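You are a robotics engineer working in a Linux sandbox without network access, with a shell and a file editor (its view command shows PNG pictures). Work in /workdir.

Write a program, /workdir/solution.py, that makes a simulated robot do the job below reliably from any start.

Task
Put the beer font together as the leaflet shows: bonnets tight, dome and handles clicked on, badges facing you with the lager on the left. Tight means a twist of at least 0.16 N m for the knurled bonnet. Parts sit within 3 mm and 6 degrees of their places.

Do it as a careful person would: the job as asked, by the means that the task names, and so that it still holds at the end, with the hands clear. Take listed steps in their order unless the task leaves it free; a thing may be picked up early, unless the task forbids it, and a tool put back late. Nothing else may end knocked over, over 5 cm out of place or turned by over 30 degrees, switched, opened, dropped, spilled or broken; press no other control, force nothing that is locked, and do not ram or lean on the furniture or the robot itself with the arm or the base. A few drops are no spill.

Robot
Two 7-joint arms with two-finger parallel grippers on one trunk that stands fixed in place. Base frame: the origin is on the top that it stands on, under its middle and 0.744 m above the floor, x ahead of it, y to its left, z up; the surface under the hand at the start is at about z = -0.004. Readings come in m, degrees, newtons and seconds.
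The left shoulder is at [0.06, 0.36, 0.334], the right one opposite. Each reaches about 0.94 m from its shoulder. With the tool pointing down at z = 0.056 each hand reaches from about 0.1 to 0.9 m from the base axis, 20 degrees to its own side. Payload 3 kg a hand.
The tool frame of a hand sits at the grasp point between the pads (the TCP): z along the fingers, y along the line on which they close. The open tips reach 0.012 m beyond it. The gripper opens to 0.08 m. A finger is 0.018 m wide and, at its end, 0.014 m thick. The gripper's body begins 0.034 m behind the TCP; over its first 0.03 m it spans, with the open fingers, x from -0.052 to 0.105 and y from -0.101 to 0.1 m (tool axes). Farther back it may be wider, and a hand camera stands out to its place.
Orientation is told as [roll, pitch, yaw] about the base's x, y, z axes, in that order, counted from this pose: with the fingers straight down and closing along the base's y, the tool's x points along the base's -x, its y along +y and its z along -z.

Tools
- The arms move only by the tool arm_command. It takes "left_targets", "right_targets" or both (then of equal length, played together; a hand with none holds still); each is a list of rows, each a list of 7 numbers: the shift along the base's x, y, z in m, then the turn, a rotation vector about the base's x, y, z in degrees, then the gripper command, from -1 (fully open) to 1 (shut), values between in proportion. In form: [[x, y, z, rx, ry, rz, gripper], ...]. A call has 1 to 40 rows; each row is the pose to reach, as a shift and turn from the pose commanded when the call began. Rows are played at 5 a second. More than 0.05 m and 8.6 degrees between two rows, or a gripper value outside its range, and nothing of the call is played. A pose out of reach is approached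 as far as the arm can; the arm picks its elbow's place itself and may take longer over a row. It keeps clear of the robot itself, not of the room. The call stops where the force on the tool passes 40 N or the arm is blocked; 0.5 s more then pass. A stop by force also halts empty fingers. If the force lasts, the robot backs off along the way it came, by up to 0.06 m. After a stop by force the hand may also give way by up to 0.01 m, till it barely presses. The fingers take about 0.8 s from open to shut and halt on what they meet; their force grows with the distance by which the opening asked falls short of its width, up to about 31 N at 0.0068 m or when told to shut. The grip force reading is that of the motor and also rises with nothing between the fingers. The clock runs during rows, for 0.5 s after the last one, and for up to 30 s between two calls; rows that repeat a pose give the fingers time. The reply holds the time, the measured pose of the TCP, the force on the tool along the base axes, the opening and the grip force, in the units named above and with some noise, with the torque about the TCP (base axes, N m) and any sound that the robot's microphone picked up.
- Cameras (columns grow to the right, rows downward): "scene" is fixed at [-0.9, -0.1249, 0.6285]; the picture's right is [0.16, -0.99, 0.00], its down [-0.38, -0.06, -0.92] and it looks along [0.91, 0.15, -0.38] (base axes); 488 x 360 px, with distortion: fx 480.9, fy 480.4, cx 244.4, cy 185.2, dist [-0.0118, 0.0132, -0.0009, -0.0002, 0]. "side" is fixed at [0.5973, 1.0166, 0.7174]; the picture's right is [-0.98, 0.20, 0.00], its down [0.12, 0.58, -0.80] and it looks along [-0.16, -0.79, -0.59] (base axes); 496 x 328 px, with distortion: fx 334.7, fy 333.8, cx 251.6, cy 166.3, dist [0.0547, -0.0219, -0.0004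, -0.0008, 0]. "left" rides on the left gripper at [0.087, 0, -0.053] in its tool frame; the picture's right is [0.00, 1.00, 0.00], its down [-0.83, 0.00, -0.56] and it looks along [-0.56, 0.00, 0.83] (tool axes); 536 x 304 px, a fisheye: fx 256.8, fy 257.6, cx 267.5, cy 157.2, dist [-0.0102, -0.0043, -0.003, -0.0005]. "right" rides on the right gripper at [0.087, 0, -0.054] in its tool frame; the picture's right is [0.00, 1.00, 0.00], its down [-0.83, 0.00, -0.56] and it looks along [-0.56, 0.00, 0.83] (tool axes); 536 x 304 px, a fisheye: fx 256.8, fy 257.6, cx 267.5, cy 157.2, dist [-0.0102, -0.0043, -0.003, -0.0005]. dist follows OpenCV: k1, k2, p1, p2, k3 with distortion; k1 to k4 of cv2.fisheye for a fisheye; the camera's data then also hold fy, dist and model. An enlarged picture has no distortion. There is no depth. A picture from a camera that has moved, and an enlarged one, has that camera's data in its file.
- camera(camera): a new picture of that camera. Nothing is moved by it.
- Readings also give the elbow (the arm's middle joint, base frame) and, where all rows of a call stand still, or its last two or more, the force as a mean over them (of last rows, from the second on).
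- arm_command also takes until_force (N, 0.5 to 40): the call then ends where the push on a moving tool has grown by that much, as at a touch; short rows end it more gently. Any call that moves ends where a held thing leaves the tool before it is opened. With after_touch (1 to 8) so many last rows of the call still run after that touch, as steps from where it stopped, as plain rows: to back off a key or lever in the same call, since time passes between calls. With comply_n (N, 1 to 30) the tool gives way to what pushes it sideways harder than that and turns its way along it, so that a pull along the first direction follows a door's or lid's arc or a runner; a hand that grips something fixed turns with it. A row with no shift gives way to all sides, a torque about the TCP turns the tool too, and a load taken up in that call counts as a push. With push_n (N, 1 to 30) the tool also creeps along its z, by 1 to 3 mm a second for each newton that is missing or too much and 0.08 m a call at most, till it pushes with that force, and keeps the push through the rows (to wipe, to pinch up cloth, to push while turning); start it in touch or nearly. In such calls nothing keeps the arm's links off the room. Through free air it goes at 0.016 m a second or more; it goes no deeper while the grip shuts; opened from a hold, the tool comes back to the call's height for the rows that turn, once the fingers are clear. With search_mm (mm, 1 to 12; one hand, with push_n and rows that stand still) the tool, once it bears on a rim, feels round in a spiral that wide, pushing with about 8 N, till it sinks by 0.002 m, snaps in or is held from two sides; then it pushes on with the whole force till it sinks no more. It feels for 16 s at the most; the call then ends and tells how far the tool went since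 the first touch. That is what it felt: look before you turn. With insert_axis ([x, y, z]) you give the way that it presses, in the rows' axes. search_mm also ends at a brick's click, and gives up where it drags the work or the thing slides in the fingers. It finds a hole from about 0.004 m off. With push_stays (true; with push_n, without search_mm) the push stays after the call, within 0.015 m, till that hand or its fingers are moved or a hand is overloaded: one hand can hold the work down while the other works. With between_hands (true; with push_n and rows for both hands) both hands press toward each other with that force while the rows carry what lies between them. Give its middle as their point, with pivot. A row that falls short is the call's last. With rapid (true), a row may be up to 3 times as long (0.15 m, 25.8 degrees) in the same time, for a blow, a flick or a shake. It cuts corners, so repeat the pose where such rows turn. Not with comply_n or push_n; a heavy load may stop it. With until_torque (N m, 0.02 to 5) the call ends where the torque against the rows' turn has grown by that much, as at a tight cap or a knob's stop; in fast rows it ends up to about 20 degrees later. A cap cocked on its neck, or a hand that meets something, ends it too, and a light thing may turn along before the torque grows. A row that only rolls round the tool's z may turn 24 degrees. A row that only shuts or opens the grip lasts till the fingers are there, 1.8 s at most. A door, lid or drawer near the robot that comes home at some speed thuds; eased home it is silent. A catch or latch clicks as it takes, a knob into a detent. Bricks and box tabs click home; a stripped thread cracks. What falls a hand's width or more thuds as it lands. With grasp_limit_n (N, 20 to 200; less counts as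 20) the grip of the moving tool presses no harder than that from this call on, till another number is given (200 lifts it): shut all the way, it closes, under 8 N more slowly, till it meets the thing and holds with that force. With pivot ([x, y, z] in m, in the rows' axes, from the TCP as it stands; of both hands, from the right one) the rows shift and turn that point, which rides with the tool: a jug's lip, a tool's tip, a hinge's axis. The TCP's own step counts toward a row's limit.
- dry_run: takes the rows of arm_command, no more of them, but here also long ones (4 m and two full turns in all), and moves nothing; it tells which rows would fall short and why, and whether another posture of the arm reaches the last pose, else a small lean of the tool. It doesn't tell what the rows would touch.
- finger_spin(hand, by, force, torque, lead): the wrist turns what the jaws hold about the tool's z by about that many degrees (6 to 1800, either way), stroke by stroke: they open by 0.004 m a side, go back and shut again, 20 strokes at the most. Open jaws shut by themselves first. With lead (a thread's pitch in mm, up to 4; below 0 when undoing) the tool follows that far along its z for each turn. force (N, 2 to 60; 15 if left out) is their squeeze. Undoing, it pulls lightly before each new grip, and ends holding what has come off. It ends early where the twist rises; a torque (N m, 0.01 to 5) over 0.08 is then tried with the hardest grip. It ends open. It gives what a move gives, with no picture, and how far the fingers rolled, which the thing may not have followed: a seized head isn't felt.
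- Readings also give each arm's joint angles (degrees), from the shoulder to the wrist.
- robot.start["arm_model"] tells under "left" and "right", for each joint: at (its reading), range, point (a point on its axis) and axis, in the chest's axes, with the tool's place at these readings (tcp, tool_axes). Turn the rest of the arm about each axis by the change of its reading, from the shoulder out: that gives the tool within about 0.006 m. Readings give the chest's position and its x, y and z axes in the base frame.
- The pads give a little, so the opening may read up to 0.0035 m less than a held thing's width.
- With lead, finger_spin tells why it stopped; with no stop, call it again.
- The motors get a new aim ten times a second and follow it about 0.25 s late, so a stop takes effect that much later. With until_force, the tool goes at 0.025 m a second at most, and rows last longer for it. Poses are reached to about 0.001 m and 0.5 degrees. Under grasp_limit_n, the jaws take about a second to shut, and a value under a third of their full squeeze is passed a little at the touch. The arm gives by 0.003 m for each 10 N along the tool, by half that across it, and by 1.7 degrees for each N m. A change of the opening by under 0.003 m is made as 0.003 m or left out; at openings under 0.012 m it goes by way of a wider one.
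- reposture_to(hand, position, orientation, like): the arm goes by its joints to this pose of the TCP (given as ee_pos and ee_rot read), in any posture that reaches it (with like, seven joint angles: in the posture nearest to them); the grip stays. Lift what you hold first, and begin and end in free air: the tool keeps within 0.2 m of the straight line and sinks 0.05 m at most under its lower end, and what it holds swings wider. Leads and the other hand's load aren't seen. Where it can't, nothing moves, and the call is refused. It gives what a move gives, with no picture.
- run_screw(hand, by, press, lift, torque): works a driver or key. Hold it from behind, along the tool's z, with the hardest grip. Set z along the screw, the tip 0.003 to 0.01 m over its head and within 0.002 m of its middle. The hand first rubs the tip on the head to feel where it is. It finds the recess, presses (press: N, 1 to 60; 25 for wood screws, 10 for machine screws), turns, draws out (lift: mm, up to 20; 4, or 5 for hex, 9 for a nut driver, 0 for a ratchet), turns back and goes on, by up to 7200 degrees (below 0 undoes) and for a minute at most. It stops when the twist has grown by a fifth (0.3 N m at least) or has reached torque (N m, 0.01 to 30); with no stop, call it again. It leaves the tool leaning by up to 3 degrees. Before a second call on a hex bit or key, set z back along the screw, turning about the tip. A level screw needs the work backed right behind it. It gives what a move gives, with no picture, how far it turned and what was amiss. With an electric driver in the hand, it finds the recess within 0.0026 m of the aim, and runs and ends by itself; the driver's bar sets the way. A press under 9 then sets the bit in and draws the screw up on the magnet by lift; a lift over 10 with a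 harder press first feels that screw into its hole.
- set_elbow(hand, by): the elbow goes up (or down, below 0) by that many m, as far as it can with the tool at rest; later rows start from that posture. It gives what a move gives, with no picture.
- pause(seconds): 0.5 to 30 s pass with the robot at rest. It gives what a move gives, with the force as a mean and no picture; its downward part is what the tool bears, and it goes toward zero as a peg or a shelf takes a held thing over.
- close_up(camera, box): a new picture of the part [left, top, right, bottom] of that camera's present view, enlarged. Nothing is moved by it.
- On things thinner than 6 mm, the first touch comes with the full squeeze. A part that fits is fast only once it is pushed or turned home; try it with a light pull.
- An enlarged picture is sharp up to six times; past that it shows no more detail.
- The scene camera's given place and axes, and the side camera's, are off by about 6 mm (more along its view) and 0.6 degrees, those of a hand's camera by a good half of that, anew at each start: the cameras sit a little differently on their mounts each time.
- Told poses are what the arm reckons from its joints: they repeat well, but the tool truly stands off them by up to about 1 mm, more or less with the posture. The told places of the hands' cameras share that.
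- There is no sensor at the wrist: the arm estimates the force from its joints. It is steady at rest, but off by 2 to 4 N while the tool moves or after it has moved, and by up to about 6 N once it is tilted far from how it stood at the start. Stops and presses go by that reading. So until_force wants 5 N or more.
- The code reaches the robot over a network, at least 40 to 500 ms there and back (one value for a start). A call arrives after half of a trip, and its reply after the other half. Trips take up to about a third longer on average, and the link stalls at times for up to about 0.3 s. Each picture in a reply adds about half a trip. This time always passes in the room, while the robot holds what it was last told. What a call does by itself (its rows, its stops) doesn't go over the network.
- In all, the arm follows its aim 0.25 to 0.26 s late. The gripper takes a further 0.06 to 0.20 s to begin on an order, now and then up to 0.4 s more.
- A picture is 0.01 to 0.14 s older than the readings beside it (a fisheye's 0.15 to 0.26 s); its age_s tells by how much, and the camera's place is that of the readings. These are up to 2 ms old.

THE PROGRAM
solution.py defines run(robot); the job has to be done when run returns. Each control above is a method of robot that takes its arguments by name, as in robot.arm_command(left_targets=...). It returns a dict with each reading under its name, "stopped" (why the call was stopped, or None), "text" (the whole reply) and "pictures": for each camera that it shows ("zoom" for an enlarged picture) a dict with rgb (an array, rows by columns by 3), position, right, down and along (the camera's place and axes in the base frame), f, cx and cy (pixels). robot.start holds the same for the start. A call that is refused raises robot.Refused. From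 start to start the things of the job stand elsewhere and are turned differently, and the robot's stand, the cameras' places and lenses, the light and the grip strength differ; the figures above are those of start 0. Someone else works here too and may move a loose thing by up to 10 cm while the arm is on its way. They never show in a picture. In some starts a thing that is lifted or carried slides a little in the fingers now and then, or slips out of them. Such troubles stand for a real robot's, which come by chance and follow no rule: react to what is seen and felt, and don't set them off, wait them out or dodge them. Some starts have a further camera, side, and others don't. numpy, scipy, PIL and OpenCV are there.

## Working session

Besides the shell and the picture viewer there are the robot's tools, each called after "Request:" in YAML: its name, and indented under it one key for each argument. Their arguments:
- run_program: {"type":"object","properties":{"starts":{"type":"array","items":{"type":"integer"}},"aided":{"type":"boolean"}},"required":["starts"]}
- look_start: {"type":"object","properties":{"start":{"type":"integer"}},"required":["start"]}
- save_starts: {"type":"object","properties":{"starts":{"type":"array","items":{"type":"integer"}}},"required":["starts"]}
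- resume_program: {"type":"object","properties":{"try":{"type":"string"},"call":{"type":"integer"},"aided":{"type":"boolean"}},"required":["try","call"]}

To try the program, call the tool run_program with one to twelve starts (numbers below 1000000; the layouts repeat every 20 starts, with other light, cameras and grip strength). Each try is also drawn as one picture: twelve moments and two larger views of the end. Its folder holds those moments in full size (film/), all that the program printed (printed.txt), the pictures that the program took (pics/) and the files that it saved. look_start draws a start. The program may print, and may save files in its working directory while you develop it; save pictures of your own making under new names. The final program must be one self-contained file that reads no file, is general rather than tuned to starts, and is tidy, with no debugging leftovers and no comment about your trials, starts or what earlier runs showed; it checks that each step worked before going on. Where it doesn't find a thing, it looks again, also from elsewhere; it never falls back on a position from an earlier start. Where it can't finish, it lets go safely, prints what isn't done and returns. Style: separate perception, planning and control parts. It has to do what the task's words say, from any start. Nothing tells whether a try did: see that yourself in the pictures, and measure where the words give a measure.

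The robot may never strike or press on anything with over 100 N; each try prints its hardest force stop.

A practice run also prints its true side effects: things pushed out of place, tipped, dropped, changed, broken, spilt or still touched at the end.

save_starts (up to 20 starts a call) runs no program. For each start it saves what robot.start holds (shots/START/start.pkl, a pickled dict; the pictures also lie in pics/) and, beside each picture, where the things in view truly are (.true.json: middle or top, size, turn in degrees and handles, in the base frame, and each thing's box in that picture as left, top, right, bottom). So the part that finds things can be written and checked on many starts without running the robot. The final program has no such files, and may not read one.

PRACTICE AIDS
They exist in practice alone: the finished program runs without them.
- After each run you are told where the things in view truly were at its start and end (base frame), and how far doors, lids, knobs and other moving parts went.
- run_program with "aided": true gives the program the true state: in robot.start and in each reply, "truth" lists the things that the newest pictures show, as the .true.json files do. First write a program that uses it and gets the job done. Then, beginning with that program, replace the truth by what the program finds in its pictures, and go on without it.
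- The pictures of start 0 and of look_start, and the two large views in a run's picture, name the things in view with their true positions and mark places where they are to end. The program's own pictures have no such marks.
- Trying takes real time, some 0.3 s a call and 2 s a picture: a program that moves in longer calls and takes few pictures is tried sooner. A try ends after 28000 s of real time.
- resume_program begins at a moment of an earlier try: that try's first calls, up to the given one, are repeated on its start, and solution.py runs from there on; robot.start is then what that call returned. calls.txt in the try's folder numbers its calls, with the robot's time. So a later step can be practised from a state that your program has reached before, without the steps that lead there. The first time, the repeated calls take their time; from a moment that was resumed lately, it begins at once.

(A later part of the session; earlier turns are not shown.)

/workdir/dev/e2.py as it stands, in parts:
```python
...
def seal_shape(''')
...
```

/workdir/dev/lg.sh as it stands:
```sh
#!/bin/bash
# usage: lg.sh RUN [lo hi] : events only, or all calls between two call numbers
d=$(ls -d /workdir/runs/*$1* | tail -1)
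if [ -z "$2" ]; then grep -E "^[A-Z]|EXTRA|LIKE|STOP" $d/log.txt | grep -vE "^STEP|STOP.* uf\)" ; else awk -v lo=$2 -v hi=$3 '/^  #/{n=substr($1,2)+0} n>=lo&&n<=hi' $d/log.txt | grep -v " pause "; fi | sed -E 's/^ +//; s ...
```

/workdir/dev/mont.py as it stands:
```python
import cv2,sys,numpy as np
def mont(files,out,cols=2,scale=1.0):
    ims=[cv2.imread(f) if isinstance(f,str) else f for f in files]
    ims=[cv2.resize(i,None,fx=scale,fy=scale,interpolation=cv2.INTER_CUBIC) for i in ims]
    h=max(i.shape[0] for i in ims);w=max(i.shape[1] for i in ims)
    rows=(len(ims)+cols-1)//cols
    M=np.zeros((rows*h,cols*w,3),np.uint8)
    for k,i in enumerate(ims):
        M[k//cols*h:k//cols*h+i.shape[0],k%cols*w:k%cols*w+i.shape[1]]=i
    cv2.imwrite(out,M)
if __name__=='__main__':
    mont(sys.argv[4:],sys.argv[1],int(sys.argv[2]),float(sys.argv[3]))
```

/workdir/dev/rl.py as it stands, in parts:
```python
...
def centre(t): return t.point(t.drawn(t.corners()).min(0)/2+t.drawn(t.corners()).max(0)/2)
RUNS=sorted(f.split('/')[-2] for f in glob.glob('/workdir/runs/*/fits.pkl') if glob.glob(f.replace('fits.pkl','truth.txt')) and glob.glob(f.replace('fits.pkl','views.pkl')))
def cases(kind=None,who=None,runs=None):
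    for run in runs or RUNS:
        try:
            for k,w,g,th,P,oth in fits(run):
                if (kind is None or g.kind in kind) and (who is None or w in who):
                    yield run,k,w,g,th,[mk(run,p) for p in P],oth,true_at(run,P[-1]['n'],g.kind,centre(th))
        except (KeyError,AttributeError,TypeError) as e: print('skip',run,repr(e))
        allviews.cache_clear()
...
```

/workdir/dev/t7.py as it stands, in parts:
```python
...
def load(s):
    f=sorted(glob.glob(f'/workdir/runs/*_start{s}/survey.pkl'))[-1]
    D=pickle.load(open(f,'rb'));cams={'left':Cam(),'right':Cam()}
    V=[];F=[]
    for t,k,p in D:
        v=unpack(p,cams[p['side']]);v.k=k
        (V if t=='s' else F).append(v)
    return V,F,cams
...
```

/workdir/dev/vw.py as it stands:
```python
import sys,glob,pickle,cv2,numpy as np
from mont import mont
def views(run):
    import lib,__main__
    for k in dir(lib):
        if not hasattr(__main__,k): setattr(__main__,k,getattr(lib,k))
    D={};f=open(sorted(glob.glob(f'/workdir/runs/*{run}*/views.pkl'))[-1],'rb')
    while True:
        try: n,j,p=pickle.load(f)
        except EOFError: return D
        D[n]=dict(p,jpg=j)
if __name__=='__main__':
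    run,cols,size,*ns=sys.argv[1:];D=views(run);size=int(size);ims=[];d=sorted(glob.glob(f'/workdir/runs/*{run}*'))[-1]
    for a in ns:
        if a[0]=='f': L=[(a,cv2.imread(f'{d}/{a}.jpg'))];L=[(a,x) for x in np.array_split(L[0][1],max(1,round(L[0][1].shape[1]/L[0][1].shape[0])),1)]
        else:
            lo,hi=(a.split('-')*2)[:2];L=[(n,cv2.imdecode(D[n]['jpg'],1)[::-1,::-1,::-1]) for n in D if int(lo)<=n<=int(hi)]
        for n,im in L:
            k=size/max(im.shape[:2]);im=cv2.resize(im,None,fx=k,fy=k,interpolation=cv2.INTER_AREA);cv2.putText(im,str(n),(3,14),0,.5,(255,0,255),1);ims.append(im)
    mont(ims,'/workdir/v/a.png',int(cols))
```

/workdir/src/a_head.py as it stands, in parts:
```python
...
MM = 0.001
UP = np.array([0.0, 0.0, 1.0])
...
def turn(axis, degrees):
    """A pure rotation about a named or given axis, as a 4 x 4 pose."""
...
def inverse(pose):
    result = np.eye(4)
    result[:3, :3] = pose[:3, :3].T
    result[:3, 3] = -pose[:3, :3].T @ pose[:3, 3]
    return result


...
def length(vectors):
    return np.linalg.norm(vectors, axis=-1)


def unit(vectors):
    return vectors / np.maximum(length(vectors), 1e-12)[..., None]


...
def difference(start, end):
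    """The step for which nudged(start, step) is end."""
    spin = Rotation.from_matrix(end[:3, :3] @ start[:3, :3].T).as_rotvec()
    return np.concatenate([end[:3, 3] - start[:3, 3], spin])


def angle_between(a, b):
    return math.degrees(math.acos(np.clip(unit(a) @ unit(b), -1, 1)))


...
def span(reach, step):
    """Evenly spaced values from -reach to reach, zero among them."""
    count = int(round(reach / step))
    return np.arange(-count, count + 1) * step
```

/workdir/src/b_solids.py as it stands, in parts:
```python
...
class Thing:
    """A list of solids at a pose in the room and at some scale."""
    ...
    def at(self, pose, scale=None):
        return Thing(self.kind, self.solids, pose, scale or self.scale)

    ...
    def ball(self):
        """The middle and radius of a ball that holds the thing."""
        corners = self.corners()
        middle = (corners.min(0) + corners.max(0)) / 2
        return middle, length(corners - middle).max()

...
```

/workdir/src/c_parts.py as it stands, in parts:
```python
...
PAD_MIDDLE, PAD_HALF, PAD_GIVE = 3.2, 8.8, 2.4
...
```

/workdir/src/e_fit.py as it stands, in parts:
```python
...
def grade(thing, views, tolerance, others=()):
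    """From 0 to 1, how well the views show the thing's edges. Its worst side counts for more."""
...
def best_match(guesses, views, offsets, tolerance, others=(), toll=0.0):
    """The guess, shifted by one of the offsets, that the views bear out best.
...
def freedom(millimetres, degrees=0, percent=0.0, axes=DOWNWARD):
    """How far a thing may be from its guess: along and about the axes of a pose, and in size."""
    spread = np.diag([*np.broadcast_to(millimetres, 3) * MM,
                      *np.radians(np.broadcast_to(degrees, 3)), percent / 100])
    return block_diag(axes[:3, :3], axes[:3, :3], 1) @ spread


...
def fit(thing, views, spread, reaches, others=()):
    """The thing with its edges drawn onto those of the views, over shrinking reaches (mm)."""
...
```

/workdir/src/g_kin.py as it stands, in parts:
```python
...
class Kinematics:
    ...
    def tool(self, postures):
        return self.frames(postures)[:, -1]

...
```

```bash
cd /workdir/dev; cat lib.py | head -30; grep -m1 "" ../runs/029_start18/truth.txt | cut -c1-500; nproc; cat > t30.py <<'E'
from rl import *
import sys
np.set_printoptions(suppress=True,precision=1)
out=[]
for run,k,who,g,th,V,oth,x in cases(None,['check_load'],RUNS):
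    R=V[0].tool[:3,:3]
    d=(x['centre']-centre(g))@R*1e3; e=(x['centre']-centre(th))@R*1e3
    rot=np.degrees(difference(g.pose,th.pose)[3:]@R)
    big=length(d)>2.5 or length(e)>2.5 or abs(x['tilt']-angle_between(th.axis,UP))>3 or abs(x['tilt']-angle_between(g.axis,UP))>3
    out.append(g.kind)
    if big: print(run[:3],run[9:],k,g.kind,'true-prior',d,'true-fit',e,'rot',rot,'tilt true/prior/fit',x['tilt'],round(angle_between(g.axis,UP)),round(angle_between(th.axis,UP)))
import collections;print(collections.Counter(out))
E
python t30.py
```

```text
import os
os.environ["OMP_NUM_THREADS"]=os.environ["OPENBLAS_NUM_THREADS"]="1"
import glob,os
for _f in sorted(glob.glob('/workdir/src/*.py')):
    exec(compile(open(_f).read(),_f,'exec'),globals())
import pickle
from mont import mont
class Cam:
    def __init__(s): s.correction=np.eye(4)
def draw(view,things,spacing=1.5e-3,scale=1,flip=True,color=(0,255,0)):
    im=cv2.resize(view.rgb[...,::-1],None,fx=scale,fy=scale,interpolation=cv2.INTER_CUBIC)
    for t in things:
        P,_=view.outline(t,spacing)
        for u,v in (view.project(P)+0.5)*scale-0.5:
            cv2.circle(im,(int(u*16),int(v*16)),8,color,-1,cv2.LINE_AA,4)
    return im[::-1,::-1].copy() if flip else im
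def unpack(p,cam):
    rgb=cv2.imdecode(p['jpg'],1);T=p['told']
    pic=dict(rgb=rgb,f=p['f'],cx=p['cx'],cy=p['cy'],position=T[:3,3],right=T[:3,0],down=T[:3,1],along=T[:3,2])
    v=View(pic,cam,*p['hand']);v.side=p['side']
    return v
np.set_printoptions(suppress=True,linewidth=170,precision=3)
def crops(V,th,n=3,size=260,others=(),dots=True,grow=1.5):
    m,r=th.ball();out=[]
    V=sorted([v for v in V if v.seen(v.project(m)[None])[0]>0],key=lambda v:v.pixel_size(m)-v.contains(v.project(m),r/v.pixel_size(m)))
    for v in V[:n]:
        c=v.project(m);k=size/(2*grow*r/v.pixel_size(m));M=np.array([[k,0,size/2-k*c[0]],[0,k,size/2-k*c[1]]])
        im=cv2.warpAffine((255*(v.rgb[...,::-1]/255.)**0.7).astype(np.uint8),M,(size,size),flags=cv2.INTER_CUBIC)
        P,_=v.outline(th,r/12,others)
        if dots:
1 [{'name': 'steel drip tray', 'centre': [0.111, 0.162, 0.003], 'size': [0.178, 0.089, 0.024], 'yaw': -42.0, 'tilt': 0, 'foot_top_z': [-0.009, 0.015]}, {'name': 'black drip grid', 'centre': [0.216, -0.279, 0.001], 'size': [0.17, 0.081, 0.02], 'yaw': 37.0, 'tilt': 0, 'foot_top_z': [-0.009, 0.011]}, {'name': 'red seat seal', 'centre': [0.388, 0.126, -0.005], 'size': [0.016, 0.015, 0.009], 'yaw': 13.0, 'tilt': 0, 'foot_top_z': [-0.009, 0.0]}, {'name': 'white piston', 'centre': [0.407, -0.228, 0.026
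2
013 9 22 cider badge true-prior [ 1.8  0.1 -3.4] true-fit [ 2.6  0.3 -3.2] rot [0.2 1.  0.3] tilt true/prior/fit 0 0 1
013 9 23 cider badge true-prior [ 2.3  0.5 -2.5] true-fit [ 1.7  0.3 -1.7] rot [-0.3 -0.6 -0.4] tilt true/prior/fit 1 0 1
017 2 3 tray true-prior [ 2.4  0.6 -1.8] true-fit [ 2.4  0.8 -1.8] rot [-0.4 -0.1  0. ] tilt true/prior/fit 1 0 1
017 2 5 tray true-prior [ 2.5  0.6 -1.7] true-fit [ 2.5  0.7 -1.7] rot [-0.1 -0.  -0.1] tilt true/prior/fit 0 0 0
017 2 13 seal true-prior [ 1.9 -1.3 36.4] true-fit [ 1.8 -1.3 36.2] rot [-0.1 -0.   0. ] tilt true/prior/fit 0 1 1
017 2 21 piston true-prior [-0.8 -0.2  2.2] true-fit [-1.   0.3  2.4] rot [-0.1 -0.2  0. ] tilt true/prior/fit 0 0 0
017 2 23 piston true-prior [-1.5  0.7  2. ] true-fit [-1.7  0.6  2.2] rot [ 0.1 -0.1 -0. ] tilt true/prior/fit 0 0 0
017 2 31 seal true-prior [-2.1  0.3  2. ] true-fit [-2.1  0.4  1.4] rot [-1.  0. -0.] tilt true/prior/fit 1 1 0
017 2 33 seal true-prior [-1.9  0.3  1.8] true-fit [-1.9  0.9  1.4] rot [ 1.  0. -0.] tilt true/prior/fit 0 0 1
017 2 36 piston true-prior [141.9 164.3  95.4] true-fit [147.8 164.5  80.3] rot [  0.2 -15.4   0. ] tilt true/prior/fit 94 0 16
017 2 41 piston true-prior [-3.1  0.   0.5] true-fit [-2.5  0.5  1.3] rot [ 0.2 -0.   0.8] tilt true/prior/fit 94 93 93
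018 11 2 tray true-prior [ 0.6 -0.2 -2.5] true-fit [ 0.6  0.2 -2.4] rot [ 0.1  0.2 -0.2] tilt true/prior/fit 0 0 0
018 11 4 tray true-prior [ 0.2  0.2 -2.2] true-fit [ 2.3  0.4 -1.3] rot [-0.5  0.2  0.3] tilt true/prior/fit 0 0 1
018 12 2 tray true-prior [-1.8  2.1  7.4] true-fit [ 0.9  2.3 -7.5] rot [ -0.3 -20.1   0.3] tilt true/prior/fit 21 0 20
018 12 3 tray true-prior [ 0.9  2.3 -7.5] true-fit [-1.7  2.3 -9.5] rot [-0.3 -1.1 -0. ] tilt true/prior/fit 21 20 22
018 12 4 tray true-prior [ -3.8   1.1 -10.8] true-fit [  3.2   1.6 -25.5] rot [-1.5  0.7 -0.1] tilt true/prior/fit 1 0 1
018 12 8 tray true-prior [ 1.   0.5 -2.4] true-fit [ 1.   0.6 -2.3] rot [-0.3  0.1  0.1] tilt true/prior/fit 0 0 0
018 12 13 grid true-prior [0.1 0.  0.2] true-fit [-3.3  0.1  3.5] rot [0.3 7.9 0.2] tilt true/prior/fit 3 0 8
018 12 16 grid true-prior [2.7 0.7 1. ] true-fit [2.8 0.7 1.2] rot [-0.4  0.   0.3] tilt true/prior/fit 45 0 0
018 12 17 grid true-prior [2.7 0.2 1.7] true-fit [2.8 0.4 1.7] rot [ 0.1 -0.   0.1] tilt true/prior/fit 44 0 0
018 12 38 seal true-prior [-0.2 -0.2 -0.3] true-fit [-0.1  0.1 -0.3] rot [-0.2  0.1 -0.1] tilt true/prior/fit 179 1 1
020 12 6 tray true-prior [-2.3  1.2 -6.3] true-fit [ 0.8  1.1 -6.3] rot [  0.3 -18.9   1.3] tilt true/prior/fit 19 0 19
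020 12 15 tray true-prior [-0.  -0.5  4.3] true-fit [-0.4 -0.7 -1.6] rot [0.3 0.1 0.1] tilt true/prior/fit 1 0 0
023 12 2 tray true-prior [ 3.6  0.1 -2.4] true-fit [ 3.7  0.2 -2.2] rot [-0.3  0.   0.1] tilt true/prior/fit 0 1 1
024 12 2 tray true-prior [ 3.9 -0.6 -3.6] true-fit [ 3.6 -0.2 -3.8] rot [-1.7 -0.1 -0.9] tilt true/prior/fit 0 1 1
024 12 4 tray true-prior [6.  0.9 0.6] true-fit [ 4.7  1.2 -0.6] rot [ 0.3 -2.3  0.8] tilt true/prior/fit 1 0 2
024 12 24 bonnet true-prior [ 2.1 -0.7 -1.2] true-fit [ 2.  -0.6 -1.6] rot [ 0.   0.1 -0.1] tilt true/prior/fit 1 0 0
024 12 27 seal true-prior [-0.2  0.3 -0.4] true-fit [ 2.3  0.2 -2.5] rot [ 0.7 -1.1  0. ] tilt true/prior/fit 0 1 0
024 12 29 seal true-prior [ 2.8 -0.1 -1.3] true-fit [ 2.6  0.  -1.8] rot [-0.8  0.  -0. ] tilt true/prior/fit 0 0 1
025 12 7 bonnet true-prior [ 0.4  0.4 -3.5] true-fit [ 0.7 -0.1 -1.7] rot [0.2 0.  0. ] tilt true/prior/fit 0 1 1
025 12 14 dome true-prior [-0.3  0.4  5.3] true-fit [-0.5  0.3  0.4] rot [ 0.4 -1.4  0. ] tilt true/prior/fit 0 0 1
025 12 29 handle true-prior [ 3.7  0.3 -1.9] true-fit [ 3.4  0.7 -1.6] rot [-0.4  0.  -1.4] tilt true/prior/fit 3 0 1
026 13 3 tray true-prior [ 0.5 -0.6 -3. ] true-fit [ 0.5 -1.  -3. ] rot [ 0.6 -0.3  0.6] tilt true/prior/fit 0 0 1
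026 14 12 tray true-prior [ 1.3 -0.1 -7.5] true-fit [ 1.  -0.6 -2.4] rot [ 0.2 -0.3 -0.1] tilt true/prior/fit 0 0 0
026 14 13 tray true-prior [ 1.  -0.8 -2.4] true-fit [ 0.9 -0.8 -2.5] rot [-0.1 -0.1  0.1] tilt true/prior/fit 0 0 1
029 16 13 seal true-prior [-0.1 -1.2 -0.5] true-fit [-0.  -1.2 -0.6] rot [ 0.6 -0.1 -0. ] tilt true/prior/fit 0 3 3
029 16 16 seal true-prior [-1.  -0.2  0.6] true-fit [-0.8 -1.1  0.4] rot [1.5 0.  0.2] tilt true/prior/fit 0 3 3
029 16 25 piston true-prior [-1.5 -1.3  1.5] true-fit [-1.3 -1.2  2.1] rot [-0.3 -0.  -0. ] tilt true/prior/fit 1 1 0
029 17 23 seal true-prior [ 0.2 -0.   0. ] true-fit [ 0.3  0.3 -0.5] rot [ 1.5 -0.1 -0.1] tilt true/prior/fit 0 3 3
029 17 24 seal true-prior [ 0.3  0.3 -0.4] true-fit [ 0.4  0.3 -0.5] rot [ 0.7 -0.1 -0.4] tilt true/prior/fit 0 3 4
029 17 28 seal true-prior [-0.1  0.1  0.4] true-fit [0.1 0.2 0.2] rot [1.2 0.  0.1] tilt true/prior/fit 1 4 4
029 17 31 seal true-prior [ 0.9  0.4 -1. ] true-fit [ 1.2  1.  -0.7] rot [ 1.   0.1 -0.2] tilt true/prior/fit 0 3 4
029 17 32 seal true-prior [ 1.2  1.  -0.6] true-fit [ 1.3  1.2 -0.8] rot [ 1.   0.  -0.1] tilt true/prior/fit 0 4 4
029 17 35 seal true-prior [ 0.5  0.3 -1.1] true-fit [ 0.6 -0.5 -0.9] rot [-1.6  0.  -0.1] tilt true/prior/fit 0 3 3
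029 17 36 seal true-prior [ 0.6 -0.5 -0.9] true-fit [ 0.7 -0.5 -0.9] rot [-0.9  0.  -0.1] tilt true/prior/fit 0 3 3
029 17 39 seal true-prior [ 0.3  0.1 -0.3] true-fit [ 0.5  0.4 -0.4] rot [1.4 0.1 0.2] tilt true/prior/fit 1 4 4
029 17 41 seal true-prior [ 0.6 -0.  -0.9] true-fit [ 0.8  0.4 -1. ] rot [0.6 0.1 0.4] tilt true/prior/fit 4 0 1
029 17 59 seal true-prior [-0.8 -0.4 -0.2] true-fit [-0.6 -1.1 -0.2] rot [ 0.2 -0.   0.1] tilt true/prior/fit 176 2 2
029 17 60 seal true-prior [-0.6 -1.1 -0.1] true-fit [-0.4 -1.1 -0.3] rot [-0.  -0.   0.1] tilt true/prior/fit 176 2 2
029 17 61 seal true-prior [ 0.3 -0.8  0.8] true-fit [ 0.3 -0.6  0.3] rot [-0.1 -0.1  0.2] tilt true/prior/fit 176 2 2
029 18 4 tray true-prior [ 0.3 -0.5  6.3] true-fit [ 1.2 -1.   5. ] rot [ 1.1 -6.1 -0.4] tilt true/prior/fit 0 0 6
029 18 5 tray true-prior [ 0.2 -0.4  4.4] true-fit [ 4.5 -0.3  8.8] rot [ -0.  -24.5  -0.7] tilt true/prior/fit 1 0 25
029 18 6 tray true-prior [ 4.6 -0.9  9.1] true-fit [ 4.7 -0.5  9.4] rot [-0.  -0.   0.1] tilt true/prior/fit 10 14 14
029 18 7 tray true-prior [ 5.3 -0.5  9.9] true-fit [ 5.2 -0.6 10. ] rot [0.1 0.  0.1] tilt true/prior/fit 4 21 21
029 18 8 tray true-prior [ 5.4 -0.7 10.1] true-fit [ 5.3 -1.1 10.1] rot [ 0.3 -0.  -0.2] tilt true/prior/fit 5 22 22
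029 18 11 tray true-prior [ 1.  -1.4 -0.2] true-fit [ 0.7 -2.5 -0.3] rot [ 1.4 -0.1  0.9] tilt true/prior/fit 1 0 1
029 18 15 tray true-prior [-0.3 -1.1  5.7] true-fit [-0.1 -1.4 -0.3] rot [ 0.1 -0.2 -0. ] tilt true/prior/fit 0 0 0
029 18 20 grid true-prior [-2.3 -0.9  3. ] true-fit [-1.2 -1.   0.7] rot [-1.6 -0.2  1.7] tilt true/prior/fit 0 0 0
029 18 25 seal true-prior [-1.4 -0.6  2.7] true-fit [-1.1 -1.   0.4] rot [ 0.4  3.  -0. ] tilt true/prior/fit 3 0 3
029 18 45 piston true-prior [-0.3 -0.9  0.8] true-fit [ 5.4 -1.  -1.4] rot [ -0.1 -18.4  -0.2] tilt true/prior/fit 1 0 18
029 18 52 piston true-prior [-1.5 -1.2  1.6] true-fit [-1.6 -0.9  1.3] rot [-0.  -0.  -0.1] tilt true/prior/fit 0 0 0
Counter({'seal': 62, 'tray': 52, 'piston': 31, 'grid': 30, 'bonnet': 28, 'handle': 18, 'dome': 10, 'lager badge': 10, 'cider badge': 10})
```

```bash
cd /workdir/dev; cat > t31.py <<'E'
from rl import *
import sys
np.set_printoptions(suppress=True,precision=2)
def hyps(held,views):
    tool = views[0].tool
    if held.kind == "seal":
        held = Thing("seal", seal_shape((views[0].opening / MM + PAD_GIVE) / held.scale), held.pose, held.scale)
    tolerance = max(0.7, 20 * held.ball()[1])
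    down = unit(tool[:3,:3] @ (-tool[2,:3]*[1,0,1]))
    def swung(thing,pivot,reach): return [thing.at(pivot @ turn("y", a) @ inverse(pivot) @ thing.pose) for a in span(reach,3)]
    def search(guesses,way): return best_match(guesses, views, np.outer(np.arange(-8, 17) * MM, way), tolerance*MM, toll=5)
    turned=swung(held,held.pose @ turn("x", 90),24*(held.kind=='grid'))
    slid=search(turned,down)
    G=[slid,search(turned,tool[:3,2]),search(swung(slid,tool,24),down)]
    out=[fit(held, views, freedom((0.4, 1, 0.7), (2, 0.3, 2), 1.5, tool), (2, 1.2, 0.7, 0.4))]
    for g,sw in zip(G,(0.5,0.5,2)):
        out.append(fit(g, views, freedom((0.6, 1, 1), (2,sw,2), 1.5, tool),(2 * tolerance, 1.2 * tolerance, 0.7, 0.4)))
    return out
R=[]
for run,k,who,g,th,V,oth,x in cases(None,['check_load'],RUNS[int(sys.argv[1])::2]):
    H=hyps(g,V)
    tol=np.array([1, 2, 4]) * (0.0003 + 0.003 * g.ball()[1])
    R.append((run,k,g.kind,[([grade(h,V,t) for t in (0.0004,*tol)],length(x['centre']-centre(h))*1e3,abs(min(x['tilt'],180-x['tilt'])-min(angle_between(h.axis,UP),angle_between(h.axis,-UP)))) for h in H]))
pickle.dump(R,open(f'/tmp/t31_{sys.argv[1]}.pkl','wb'))
E
(python t31.py 0 & python t31.py 1; wait); cat > t32.py <<'E'
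import pickle,numpy as np
R=pickle.load(open('/tmp/t31_0.pkl','rb'))+pickle.load(open('/tmp/t31_1.pkl','rb'))
for run,k,kind,H in sorted(R):
    g=np.array([np.mean(h[0][1:]) for h in H]);e=np.array([h[1]+h[2]/2 for h in H])
    if g.max()-g[0]>0.04 or e[0]-e.min()>1.5:
        print(run[:3],run[9:],k,kind[:6],' | '.join(f'{h[0][0]:.2f} {np.mean(h[0][1:]):.2f} e{h[1]:.1f} t{h[2]:.0f}' for h in H))
E
python t32.py
```

```text
017 2 3 tray 0.34 0.30 e3.0 t0 | 0.59 0.57 e2.5 t1 | 0.59 0.57 e2.5 t1 | 0.52 0.56 e2.5 t1
017 2 5 tray 0.47 0.51 e3.0 t0 | 0.62 0.65 e2.8 t0 | 0.62 0.65 e2.8 t0 | 0.60 0.65 e2.7 t0
017 2 13 seal 0.00 -0.00 e36.3 t1 | 0.01 0.02 e33.4 t1 | 0.01 0.02 e33.4 t1 | 0.02 0.02 e33.7 t2
017 2 36 piston -0.05 -0.04 e237.3 t85 | 0.01 0.03 e232.7 t85 | 0.02 0.04 e232.9 t85 | 0.03 0.03 e235.3 t77
017 2 39 piston 0.40 0.45 e0.7 t2 | 0.41 0.45 e0.5 t2 | 0.41 0.45 e0.5 t2 | 0.67 0.63 e1.2 t0
017 2 41 piston 0.61 0.59 e3.0 t1 | 0.61 0.59 e2.8 t1 | 0.61 0.59 e3.0 t1 | 0.63 0.63 e10.7 t16
018 11 2 tray 0.25 0.26 e2.5 t0 | 0.48 0.44 e1.0 t0 | 0.48 0.44 e1.0 t0 | 0.48 0.44 e0.9 t0
018 11 4 tray 0.30 0.32 e2.2 t1 | 0.61 0.58 e0.5 t1 | 0.61 0.58 e0.5 t1 | 0.61 0.58 e0.5 t1
018 11 16 seal 0.28 0.34 e1.9 t2 | 0.43 0.40 e1.1 t2 | 0.43 0.41 e1.0 t2 | 0.35 0.38 e3.0 t2
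018 12 2 tray 0.10 0.09 e8.0 t20 | 0.10 0.09 e8.1 t19 | 0.10 0.09 e8.1 t19 | 0.35 0.42 e7.6 t2
018 12 4 tray 0.17 0.19 e11.7 t0 | 0.22 0.27 e8.7 t1 | 0.38 0.40 e7.7 t1 | 0.19 0.34 e9.3 t3
018 12 8 tray 0.38 0.41 e2.9 t1 | 0.37 0.49 e1.9 t1 | 0.37 0.49 e1.9 t1 | 0.38 0.49 e1.9 t1
018 12 11 grid 0.29 0.38 e0.8 t2 | 0.24 0.37 e1.2 t2 | 0.24 0.37 e1.2 t2 | 0.61 0.47 e0.8 t0
018 12 13 grid 0.06 0.11 e0.1 t3 | 0.17 0.22 e1.5 t2 | 0.18 0.22 e1.1 t2 | 0.38 0.30 e1.3 t0
018 12 14 grid 0.08 0.09 e2.0 t1 | 0.37 0.28 e1.7 t0 | 0.37 0.28 e1.7 t0 | 0.37 0.28 e1.7 t0
018 12 15 grid 0.08 0.09 e1.4 t1 | 0.38 0.30 e1.0 t0 | 0.38 0.30 e1.0 t0 | 0.39 0.30 e2.8 t0
018 12 16 grid 0.02 0.01 e3.1 t45 | 0.05 0.07 e3.3 t44 | 0.05 0.07 e3.3 t44 | 0.04 0.06 e3.2 t42
018 12 17 grid 0.01 0.01 e3.3 t43 | 0.07 0.08 e3.6 t44 | 0.07 0.08 e3.6 t44 | 0.05 0.08 e3.6 t41
020 12 6 tray 0.04 0.03 e6.9 t18 | 0.09 0.10 e3.6 t19 | 0.09 0.11 e2.5 t19 | 0.13 0.19 e3.0 t0
020 12 15 tray 0.05 0.09 e4.4 t1 | 0.29 0.32 e1.6 t0 | 0.32 0.35 e1.6 t0 | 0.29 0.32 e1.6 t0
020 12 19 tray 0.35 0.38 e1.5 t0 | 0.43 0.51 e1.1 t0 | 0.43 0.51 e1.1 t0 | 0.43 0.51 e1.1 t0
024 12 4 tray -0.10 -0.07 e6.1 t1 | 0.35 0.39 e4.4 t0 | 0.25 0.41 e6.8 t1 | 0.35 0.42 e4.8 t1
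025 12 2 piston 0.39 0.39 e1.4 t1 | 0.42 0.41 e0.9 t1 | 0.41 0.41 e1.1 t1 | 0.48 0.44 e1.1 t0
025 12 14 dome 0.03 0.05 e4.8 t1 | 0.42 0.36 e0.7 t1 | 0.42 0.36 e0.5 t1 | 0.45 0.38 e0.9 t2
025 12 17 lager  0.50 0.52 e1.8 t1 | 0.51 0.57 e1.3 t1 | 0.51 0.57 e1.3 t1 | 0.56 0.59 e1.4 t1
025 12 29 handle 0.05 0.07 e3.8 t2 | 0.23 0.26 e1.6 t2 | 0.29 0.28 e5.5 t3 | 0.44 0.38 e0.8 t0
026 13 2 tray 0.52 0.54 e2.5 t0 | 0.46 0.55 e3.7 t1 | 0.57 0.60 e1.6 t1 | 0.53 0.55 e3.4 t1
026 13 20 handle 0.37 0.50 e1.7 t0 | 0.66 0.65 e0.9 t0 | 0.66 0.66 e1.3 t0 | 0.65 0.65 e1.0 t0
026 14 12 tray 0.21 0.19 e7.2 t1 | 0.56 0.53 e2.4 t1 | 0.55 0.54 e2.7 t0 | 0.51 0.50 e2.3 t2
026 14 16 tray 0.50 0.47 e1.2 t1 | 0.51 0.52 e1.6 t2 | 0.51 0.52 e1.6 t2 | 0.51 0.52 e1.6 t2
026 14 17 tray 0.30 0.39 e1.5 t0 | 0.31 0.43 e1.4 t1 | 0.31 0.43 e1.4 t1 | 0.32 0.45 e1.4 t1
026 15 2 tray 0.32 0.43 e0.4 t1 | 0.44 0.49 e1.8 t1 | 0.44 0.49 e1.8 t1 | 0.44 0.49 e1.8 t1
029 16 51 dome 0.36 0.37 e1.5 t0 | 0.36 0.37 e1.5 t0 | 0.36 0.37 e1.5 t0 | 0.44 0.42 e1.4 t2
029 16 61 cider  0.51 0.48 e1.2 t0 | 0.67 0.58 e1.2 t0 | 0.67 0.58 e1.2 t0 | 0.60 0.58 e0.8 t0
029 16 63 cider  0.45 0.45 e1.4 t1 | 0.62 0.52 e1.8 t1 | 0.62 0.52 e1.8 t1 | 0.62 0.51 e1.9 t1
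029 17 31 seal 0.43 0.40 e1.7 t4 | 0.37 0.38 e1.1 t3 | 0.37 0.38 e1.1 t3 | 0.43 0.41 e1.0 t1
029 17 35 seal 0.41 0.43 e1.2 t3 | 0.41 0.42 e1.3 t4 | 0.41 0.42 e1.3 t4 | 0.39 0.42 e0.2 t0
029 17 41 seal 0.51 0.43 e0.9 t3 | 0.56 0.44 e1.4 t3 | 0.56 0.44 e1.4 t3 | 0.58 0.48 e0.6 t1
029 17 51 bonnet 0.65 0.60 e1.0 t1 | 0.65 0.61 e1.0 t1 | 0.65 0.61 e1.0 t1 | 0.72 0.65 e1.0 t1
029 18 4 tray 0.13 0.11 e6.6 t1 | 0.52 0.48 e1.0 t1 | 0.52 0.48 e1.0 t1 | 0.52 0.48 e1.1 t1
029 18 5 tray 0.17 0.14 e4.4 t1 | 0.48 0.44 e1.0 t1 | 0.48 0.44 e1.0 t1 | 0.48 0.44 e1.0 t1
029 18 7 tray 0.23 0.22 e11.3 t17 | 0.25 0.25 e9.4 t17 | 0.25 0.25 e9.3 t17 | 0.20 0.31 e3.1 t0
029 18 8 tray 0.23 0.20 e11.5 t17 | 0.23 0.20 e10.5 t17 | 0.23 0.20 e10.5 t17 | 0.29 0.36 e3.7 t1
029 18 15 tray 0.16 0.13 e5.9 t0 | 0.47 0.42 e1.5 t0 | 0.47 0.42 e1.5 t0 | 0.47 0.42 e1.5 t0
029 18 20 grid 0.16 0.23 e3.6 t0 | 0.43 0.34 e1.0 t0 | 0.40 0.35 e2.6 t0 | 0.43 0.34 e1.0 t0
029 18 25 seal -0.02 0.02 e3.0 t3 | 0.46 0.41 e1.5 t2 | 0.46 0.41 e1.5 t2 | 0.49 0.43 e1.5 t0
029 18 50 piston 0.60 0.55 e2.2 t0 | 0.60 0.55 e2.1 t0 | 0.60 0.55 e2.1 t0 | 0.65 0.67 e10.4 t17
```

```bash
cd /workdir; grep -n "def distance" -A14 src/b_solids.py; grep -n "whole_gap\|tool_gap\|\.hand\b" src/[h-p]*.py; W=200 dev/lg.sh 029_start17 66 100 | cut -c1-200
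```

```text
67:    def distance(self, points):
68-        radius, height = length(points[:, :2]), points[:, 2]
69-        nearest = np.full(len(points), np.inf)
70-        for r0, z0, r1, z1 in self.cones:
71-            level = np.clip(height, z0, z1)
72-            aside = np.maximum(radius - r0 - (r1 - r0) * (level - z0) / (z1 - z0), 0)
73-            nearest = np.minimum(nearest, np.hypot(aside, height - level))
74-        return nearest
75-
76-    def corners(self):
77-        radius = self.profile[:, 0].max()
78-        return lattice((-radius, radius), (-radius, radius), self.profile[[0, -1], 1])
79-
80-    def surface(self, spacing):
81-        levels = [np.linspace((r0, z0), (r1, z1), int((z1 - z0) / spacing) + 2)
--
113:    def distance(self, points):
114-        return length(points - np.clip(points, *self.bounds))
115-
116-    def corners(self):
117-        return lattice(*self.bounds.T)
118-
119-    def surface(self, spacing):
120-        points = lattice(*(np.linspace(a, b, int((b - a) / spacing) + 2) for a, b in self.bounds.T))
121-        return points[(points[:, None] == self.bounds).any((1, 2))]
122-
123-
124-class Lines:
125-    """Straight edges that show on a body, each given by its two ends. They take up no room."""
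126-
127-    def __init__(self, ends):
--
137:    def distance(self, points):
138-        return np.full(len(points), np.inf)
139-
140-    def corners(self):
141-        return self.ends.reshape(-1, 3)
142-
143-    def surface(self, spacing):
144-        return self.corners()
145-
146-
147-def placed(solid, pose):
148-    """A copy of a solid, moved by a pose."""
149-    result = copy.copy(solid)
150-    result.pose, result.into = pose @ solid.pose, solid.into @ inverse(pose)
151-    return result
--
195:    def distance(self, points):
196-        drawn = self.drawn(points)
197-        return np.min([s.distance(apply(s.into, drawn)) for s in self.solids],
198-                      0) * self.scale * MM
199-
200-    def hides(self, points, eye, skin=-0.1):
201-        drawn, eye = self.drawn(points), self.drawn(eye)
202-        return np.any([s.hides(apply(s.into, drawn), apply(s.into, eye), skin)
203-                       for s in self.solids], 0)
204-
205-    def outline(self, eye, spacing, others=()):
206-        """The points and directions of the edges that show from the eye."""
207-        points, along = [np.zeros((0, 3))], [np.zeros((0, 3))]
208-        for solid in self.solids:
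209-            for edge in solid.edges(apply(solid.into, self.drawn(eye)), spacing / MM):
src/h_space.py:32:        self.hand = np.vstack([finger_points(opening, 0.015), body_points(0.03),
src/h_space.py:52:    def tool_gap(self, poses):
src/h_space.py:53:        return self.gap(carried(poses, self.hand))
src/h_space.py:68:        outer = np.concatenate([balls[:, link >= 4], carried(frames[:, -1], self.hand)], 1)
src/h_space.py:69:        room = np.concatenate([radii[link >= 4], np.zeros(len(self.hand))]) + self.FROM_ITSELF
src/h_space.py:75:    def whole_gap(self, postures):
src/h_space.py:76:        return np.minimum(self.arm_gap(postures), self.tool_gap(self.kinematics.tool(postures)))
src/h_space.py:133:        end_gaps = np.minimum(self.whole_gap(ends) - 0.002, 0.008)
src/h_space.py:137:            return self.whole_gap(postures) > np.minimum((end_gaps + growth).min(1), 0.025)
src/i_plan.py:419:        free = space.tool_gap(poses) > 0.02
src/m_control.py:218:            view.hand = []
src/o_fitter.py:36:                view.hand += [arm.held] if arm.load else []
#67 r 3x[0.0,0.0,0.0] [145.8,-848.2,467.9] F [0.3,-2.6,4.2] w 16.7 0.1  
#68 repos l [545.9,435.1,488.3] F [-0.2,-1.7,-0.7] w 79.9 0.1 [-11,-12,2,109,0,83,16]  
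#69 repos l [145.5,848.0,467.7] F [-0.2,0.0,0.5] w 79.9 0.1 [-80,-12,0,112,0,80,0]  
#70 repos r [631.2,-384.5,349.9] F [-1.1,-1.8,3.4] w 16.7 0.0 [-3,3,0,112,-1,65,-24]  
#71 repos r [528.9,-14.5,336.0] F [0.2,-1.2,1.8] w 16.7 0.0 [30,6,7,111,-1,63,-36]  
#72 repos r [207.0,197.2,104.7] F [0.5,-2.1,3.1] w 16.7 0.0 [74,25,2,122,-2,33,-48]  
#76 r 5x[0.5,0.5,-50.1] uf=12 [207.4,198.1,54.7] F [-0.8,-1.6,2.3] w 16.7 0.0  
FIT1 inspect tray [-1.62 0.56 0.53] [-0.91 -0.21 0.21] s1.000 g0.21>0.34 m0.37
#80 r 1x[-0.6,1.1,-1.3] [206.7,198.6,53.2] F [-2.1,-0.6,2.3] w 16.7 0.0  
#81 r 8x[0.0,0.1,-36.0] uf=7 [207.0,199.1,16.9] F [-0.3,-0.6,2.5] w 16.7 0.0  
#82 r 3x[0.0,0.0,0.0] grasp_limit_n=200 [207.0,199.0,16.9] F [-0.5,-1.0,2.9] w 3.1 24.3  
#83 r 4x[0.5,0.2,35.0] [207.0,198.7,52.5] F [0.7,-2.4,1.1] w 3.1 23.6  
#84 r 4x[-0.0,-0.1,40.0] [208.0,199.0,92.2] F [0.3,-1.8,0.6] w 3.1 23.2  
FIT2 check_load tray [0.08 -0.03 0.04] [-0.14 -0.09 -0.21] s1.003 g0.27>0.35 m0.35
LOAD T[0.7 -0.8 0.8] tilt 0/0
SETBACK the right arm finds no way
FIT3 check_load tray [0.15 0.16 0.18] [0.07 -0.08 0.22] s1.005 g0.27>0.41 m0.41
LOAD T[0.8 -0.6 1.1] tilt 0/0
#90 repos r [207.1,198.7,87.5] F [0.0,0.0,0.4] w 3.1 24.4 [73,27,2,121,-2,31,-48]  
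#91 r 4x[-0.3,0.6,-40.2] uf=12 [207.1,199.6,47.2] F [0.5,-2.3,0.8] w 3.1 24.2  
FIT4 check_load tray [0.11 0.11 0.12] [-0.46 -0.1 0.06] s1.002 g0.31>0.39 m0.39
LOAD T[0.8 -0.4 1.6] tilt 0/1
#95 r 12x[0.0,0.0,-35.5] uf=7 [207.3,200.2,16.9] F [-0.2,-2.4,3.2] w 3.1 24.1  STOP row 12 (right uf) 
#96 r 3x[0.0,0.0,0.0] [206.7,199.2,17.0] F [-0.2,-0.4,2.3] w 18.4 0.0  
#97 r 4x[-0.7,-1.0,35.1] [206.5,198.4,52.7] F [-0.4,-1.5,1.5] w 18.4 0.1  
#98 r 4x[0.0,0.0,40.0] [206.1,198.4,91.8] F [0.7,-1.9,-0.7] w 18.4 0.0  
CHOOSE @98 drip tray ('right','tilt',0,-0.0,0.27,0.017) 7s
#99 r 3x[0.0,0.0,0.0] [206.0,198.4,91.9] F [0.8,-1.8,-0.6] w 18.4 0.1  
#100 repos r [129.2,145.4,103.8] F [0.9,-1.0,2.8] w 18.4 0.0 [80,17,2,136,-1,27,-41]  
```

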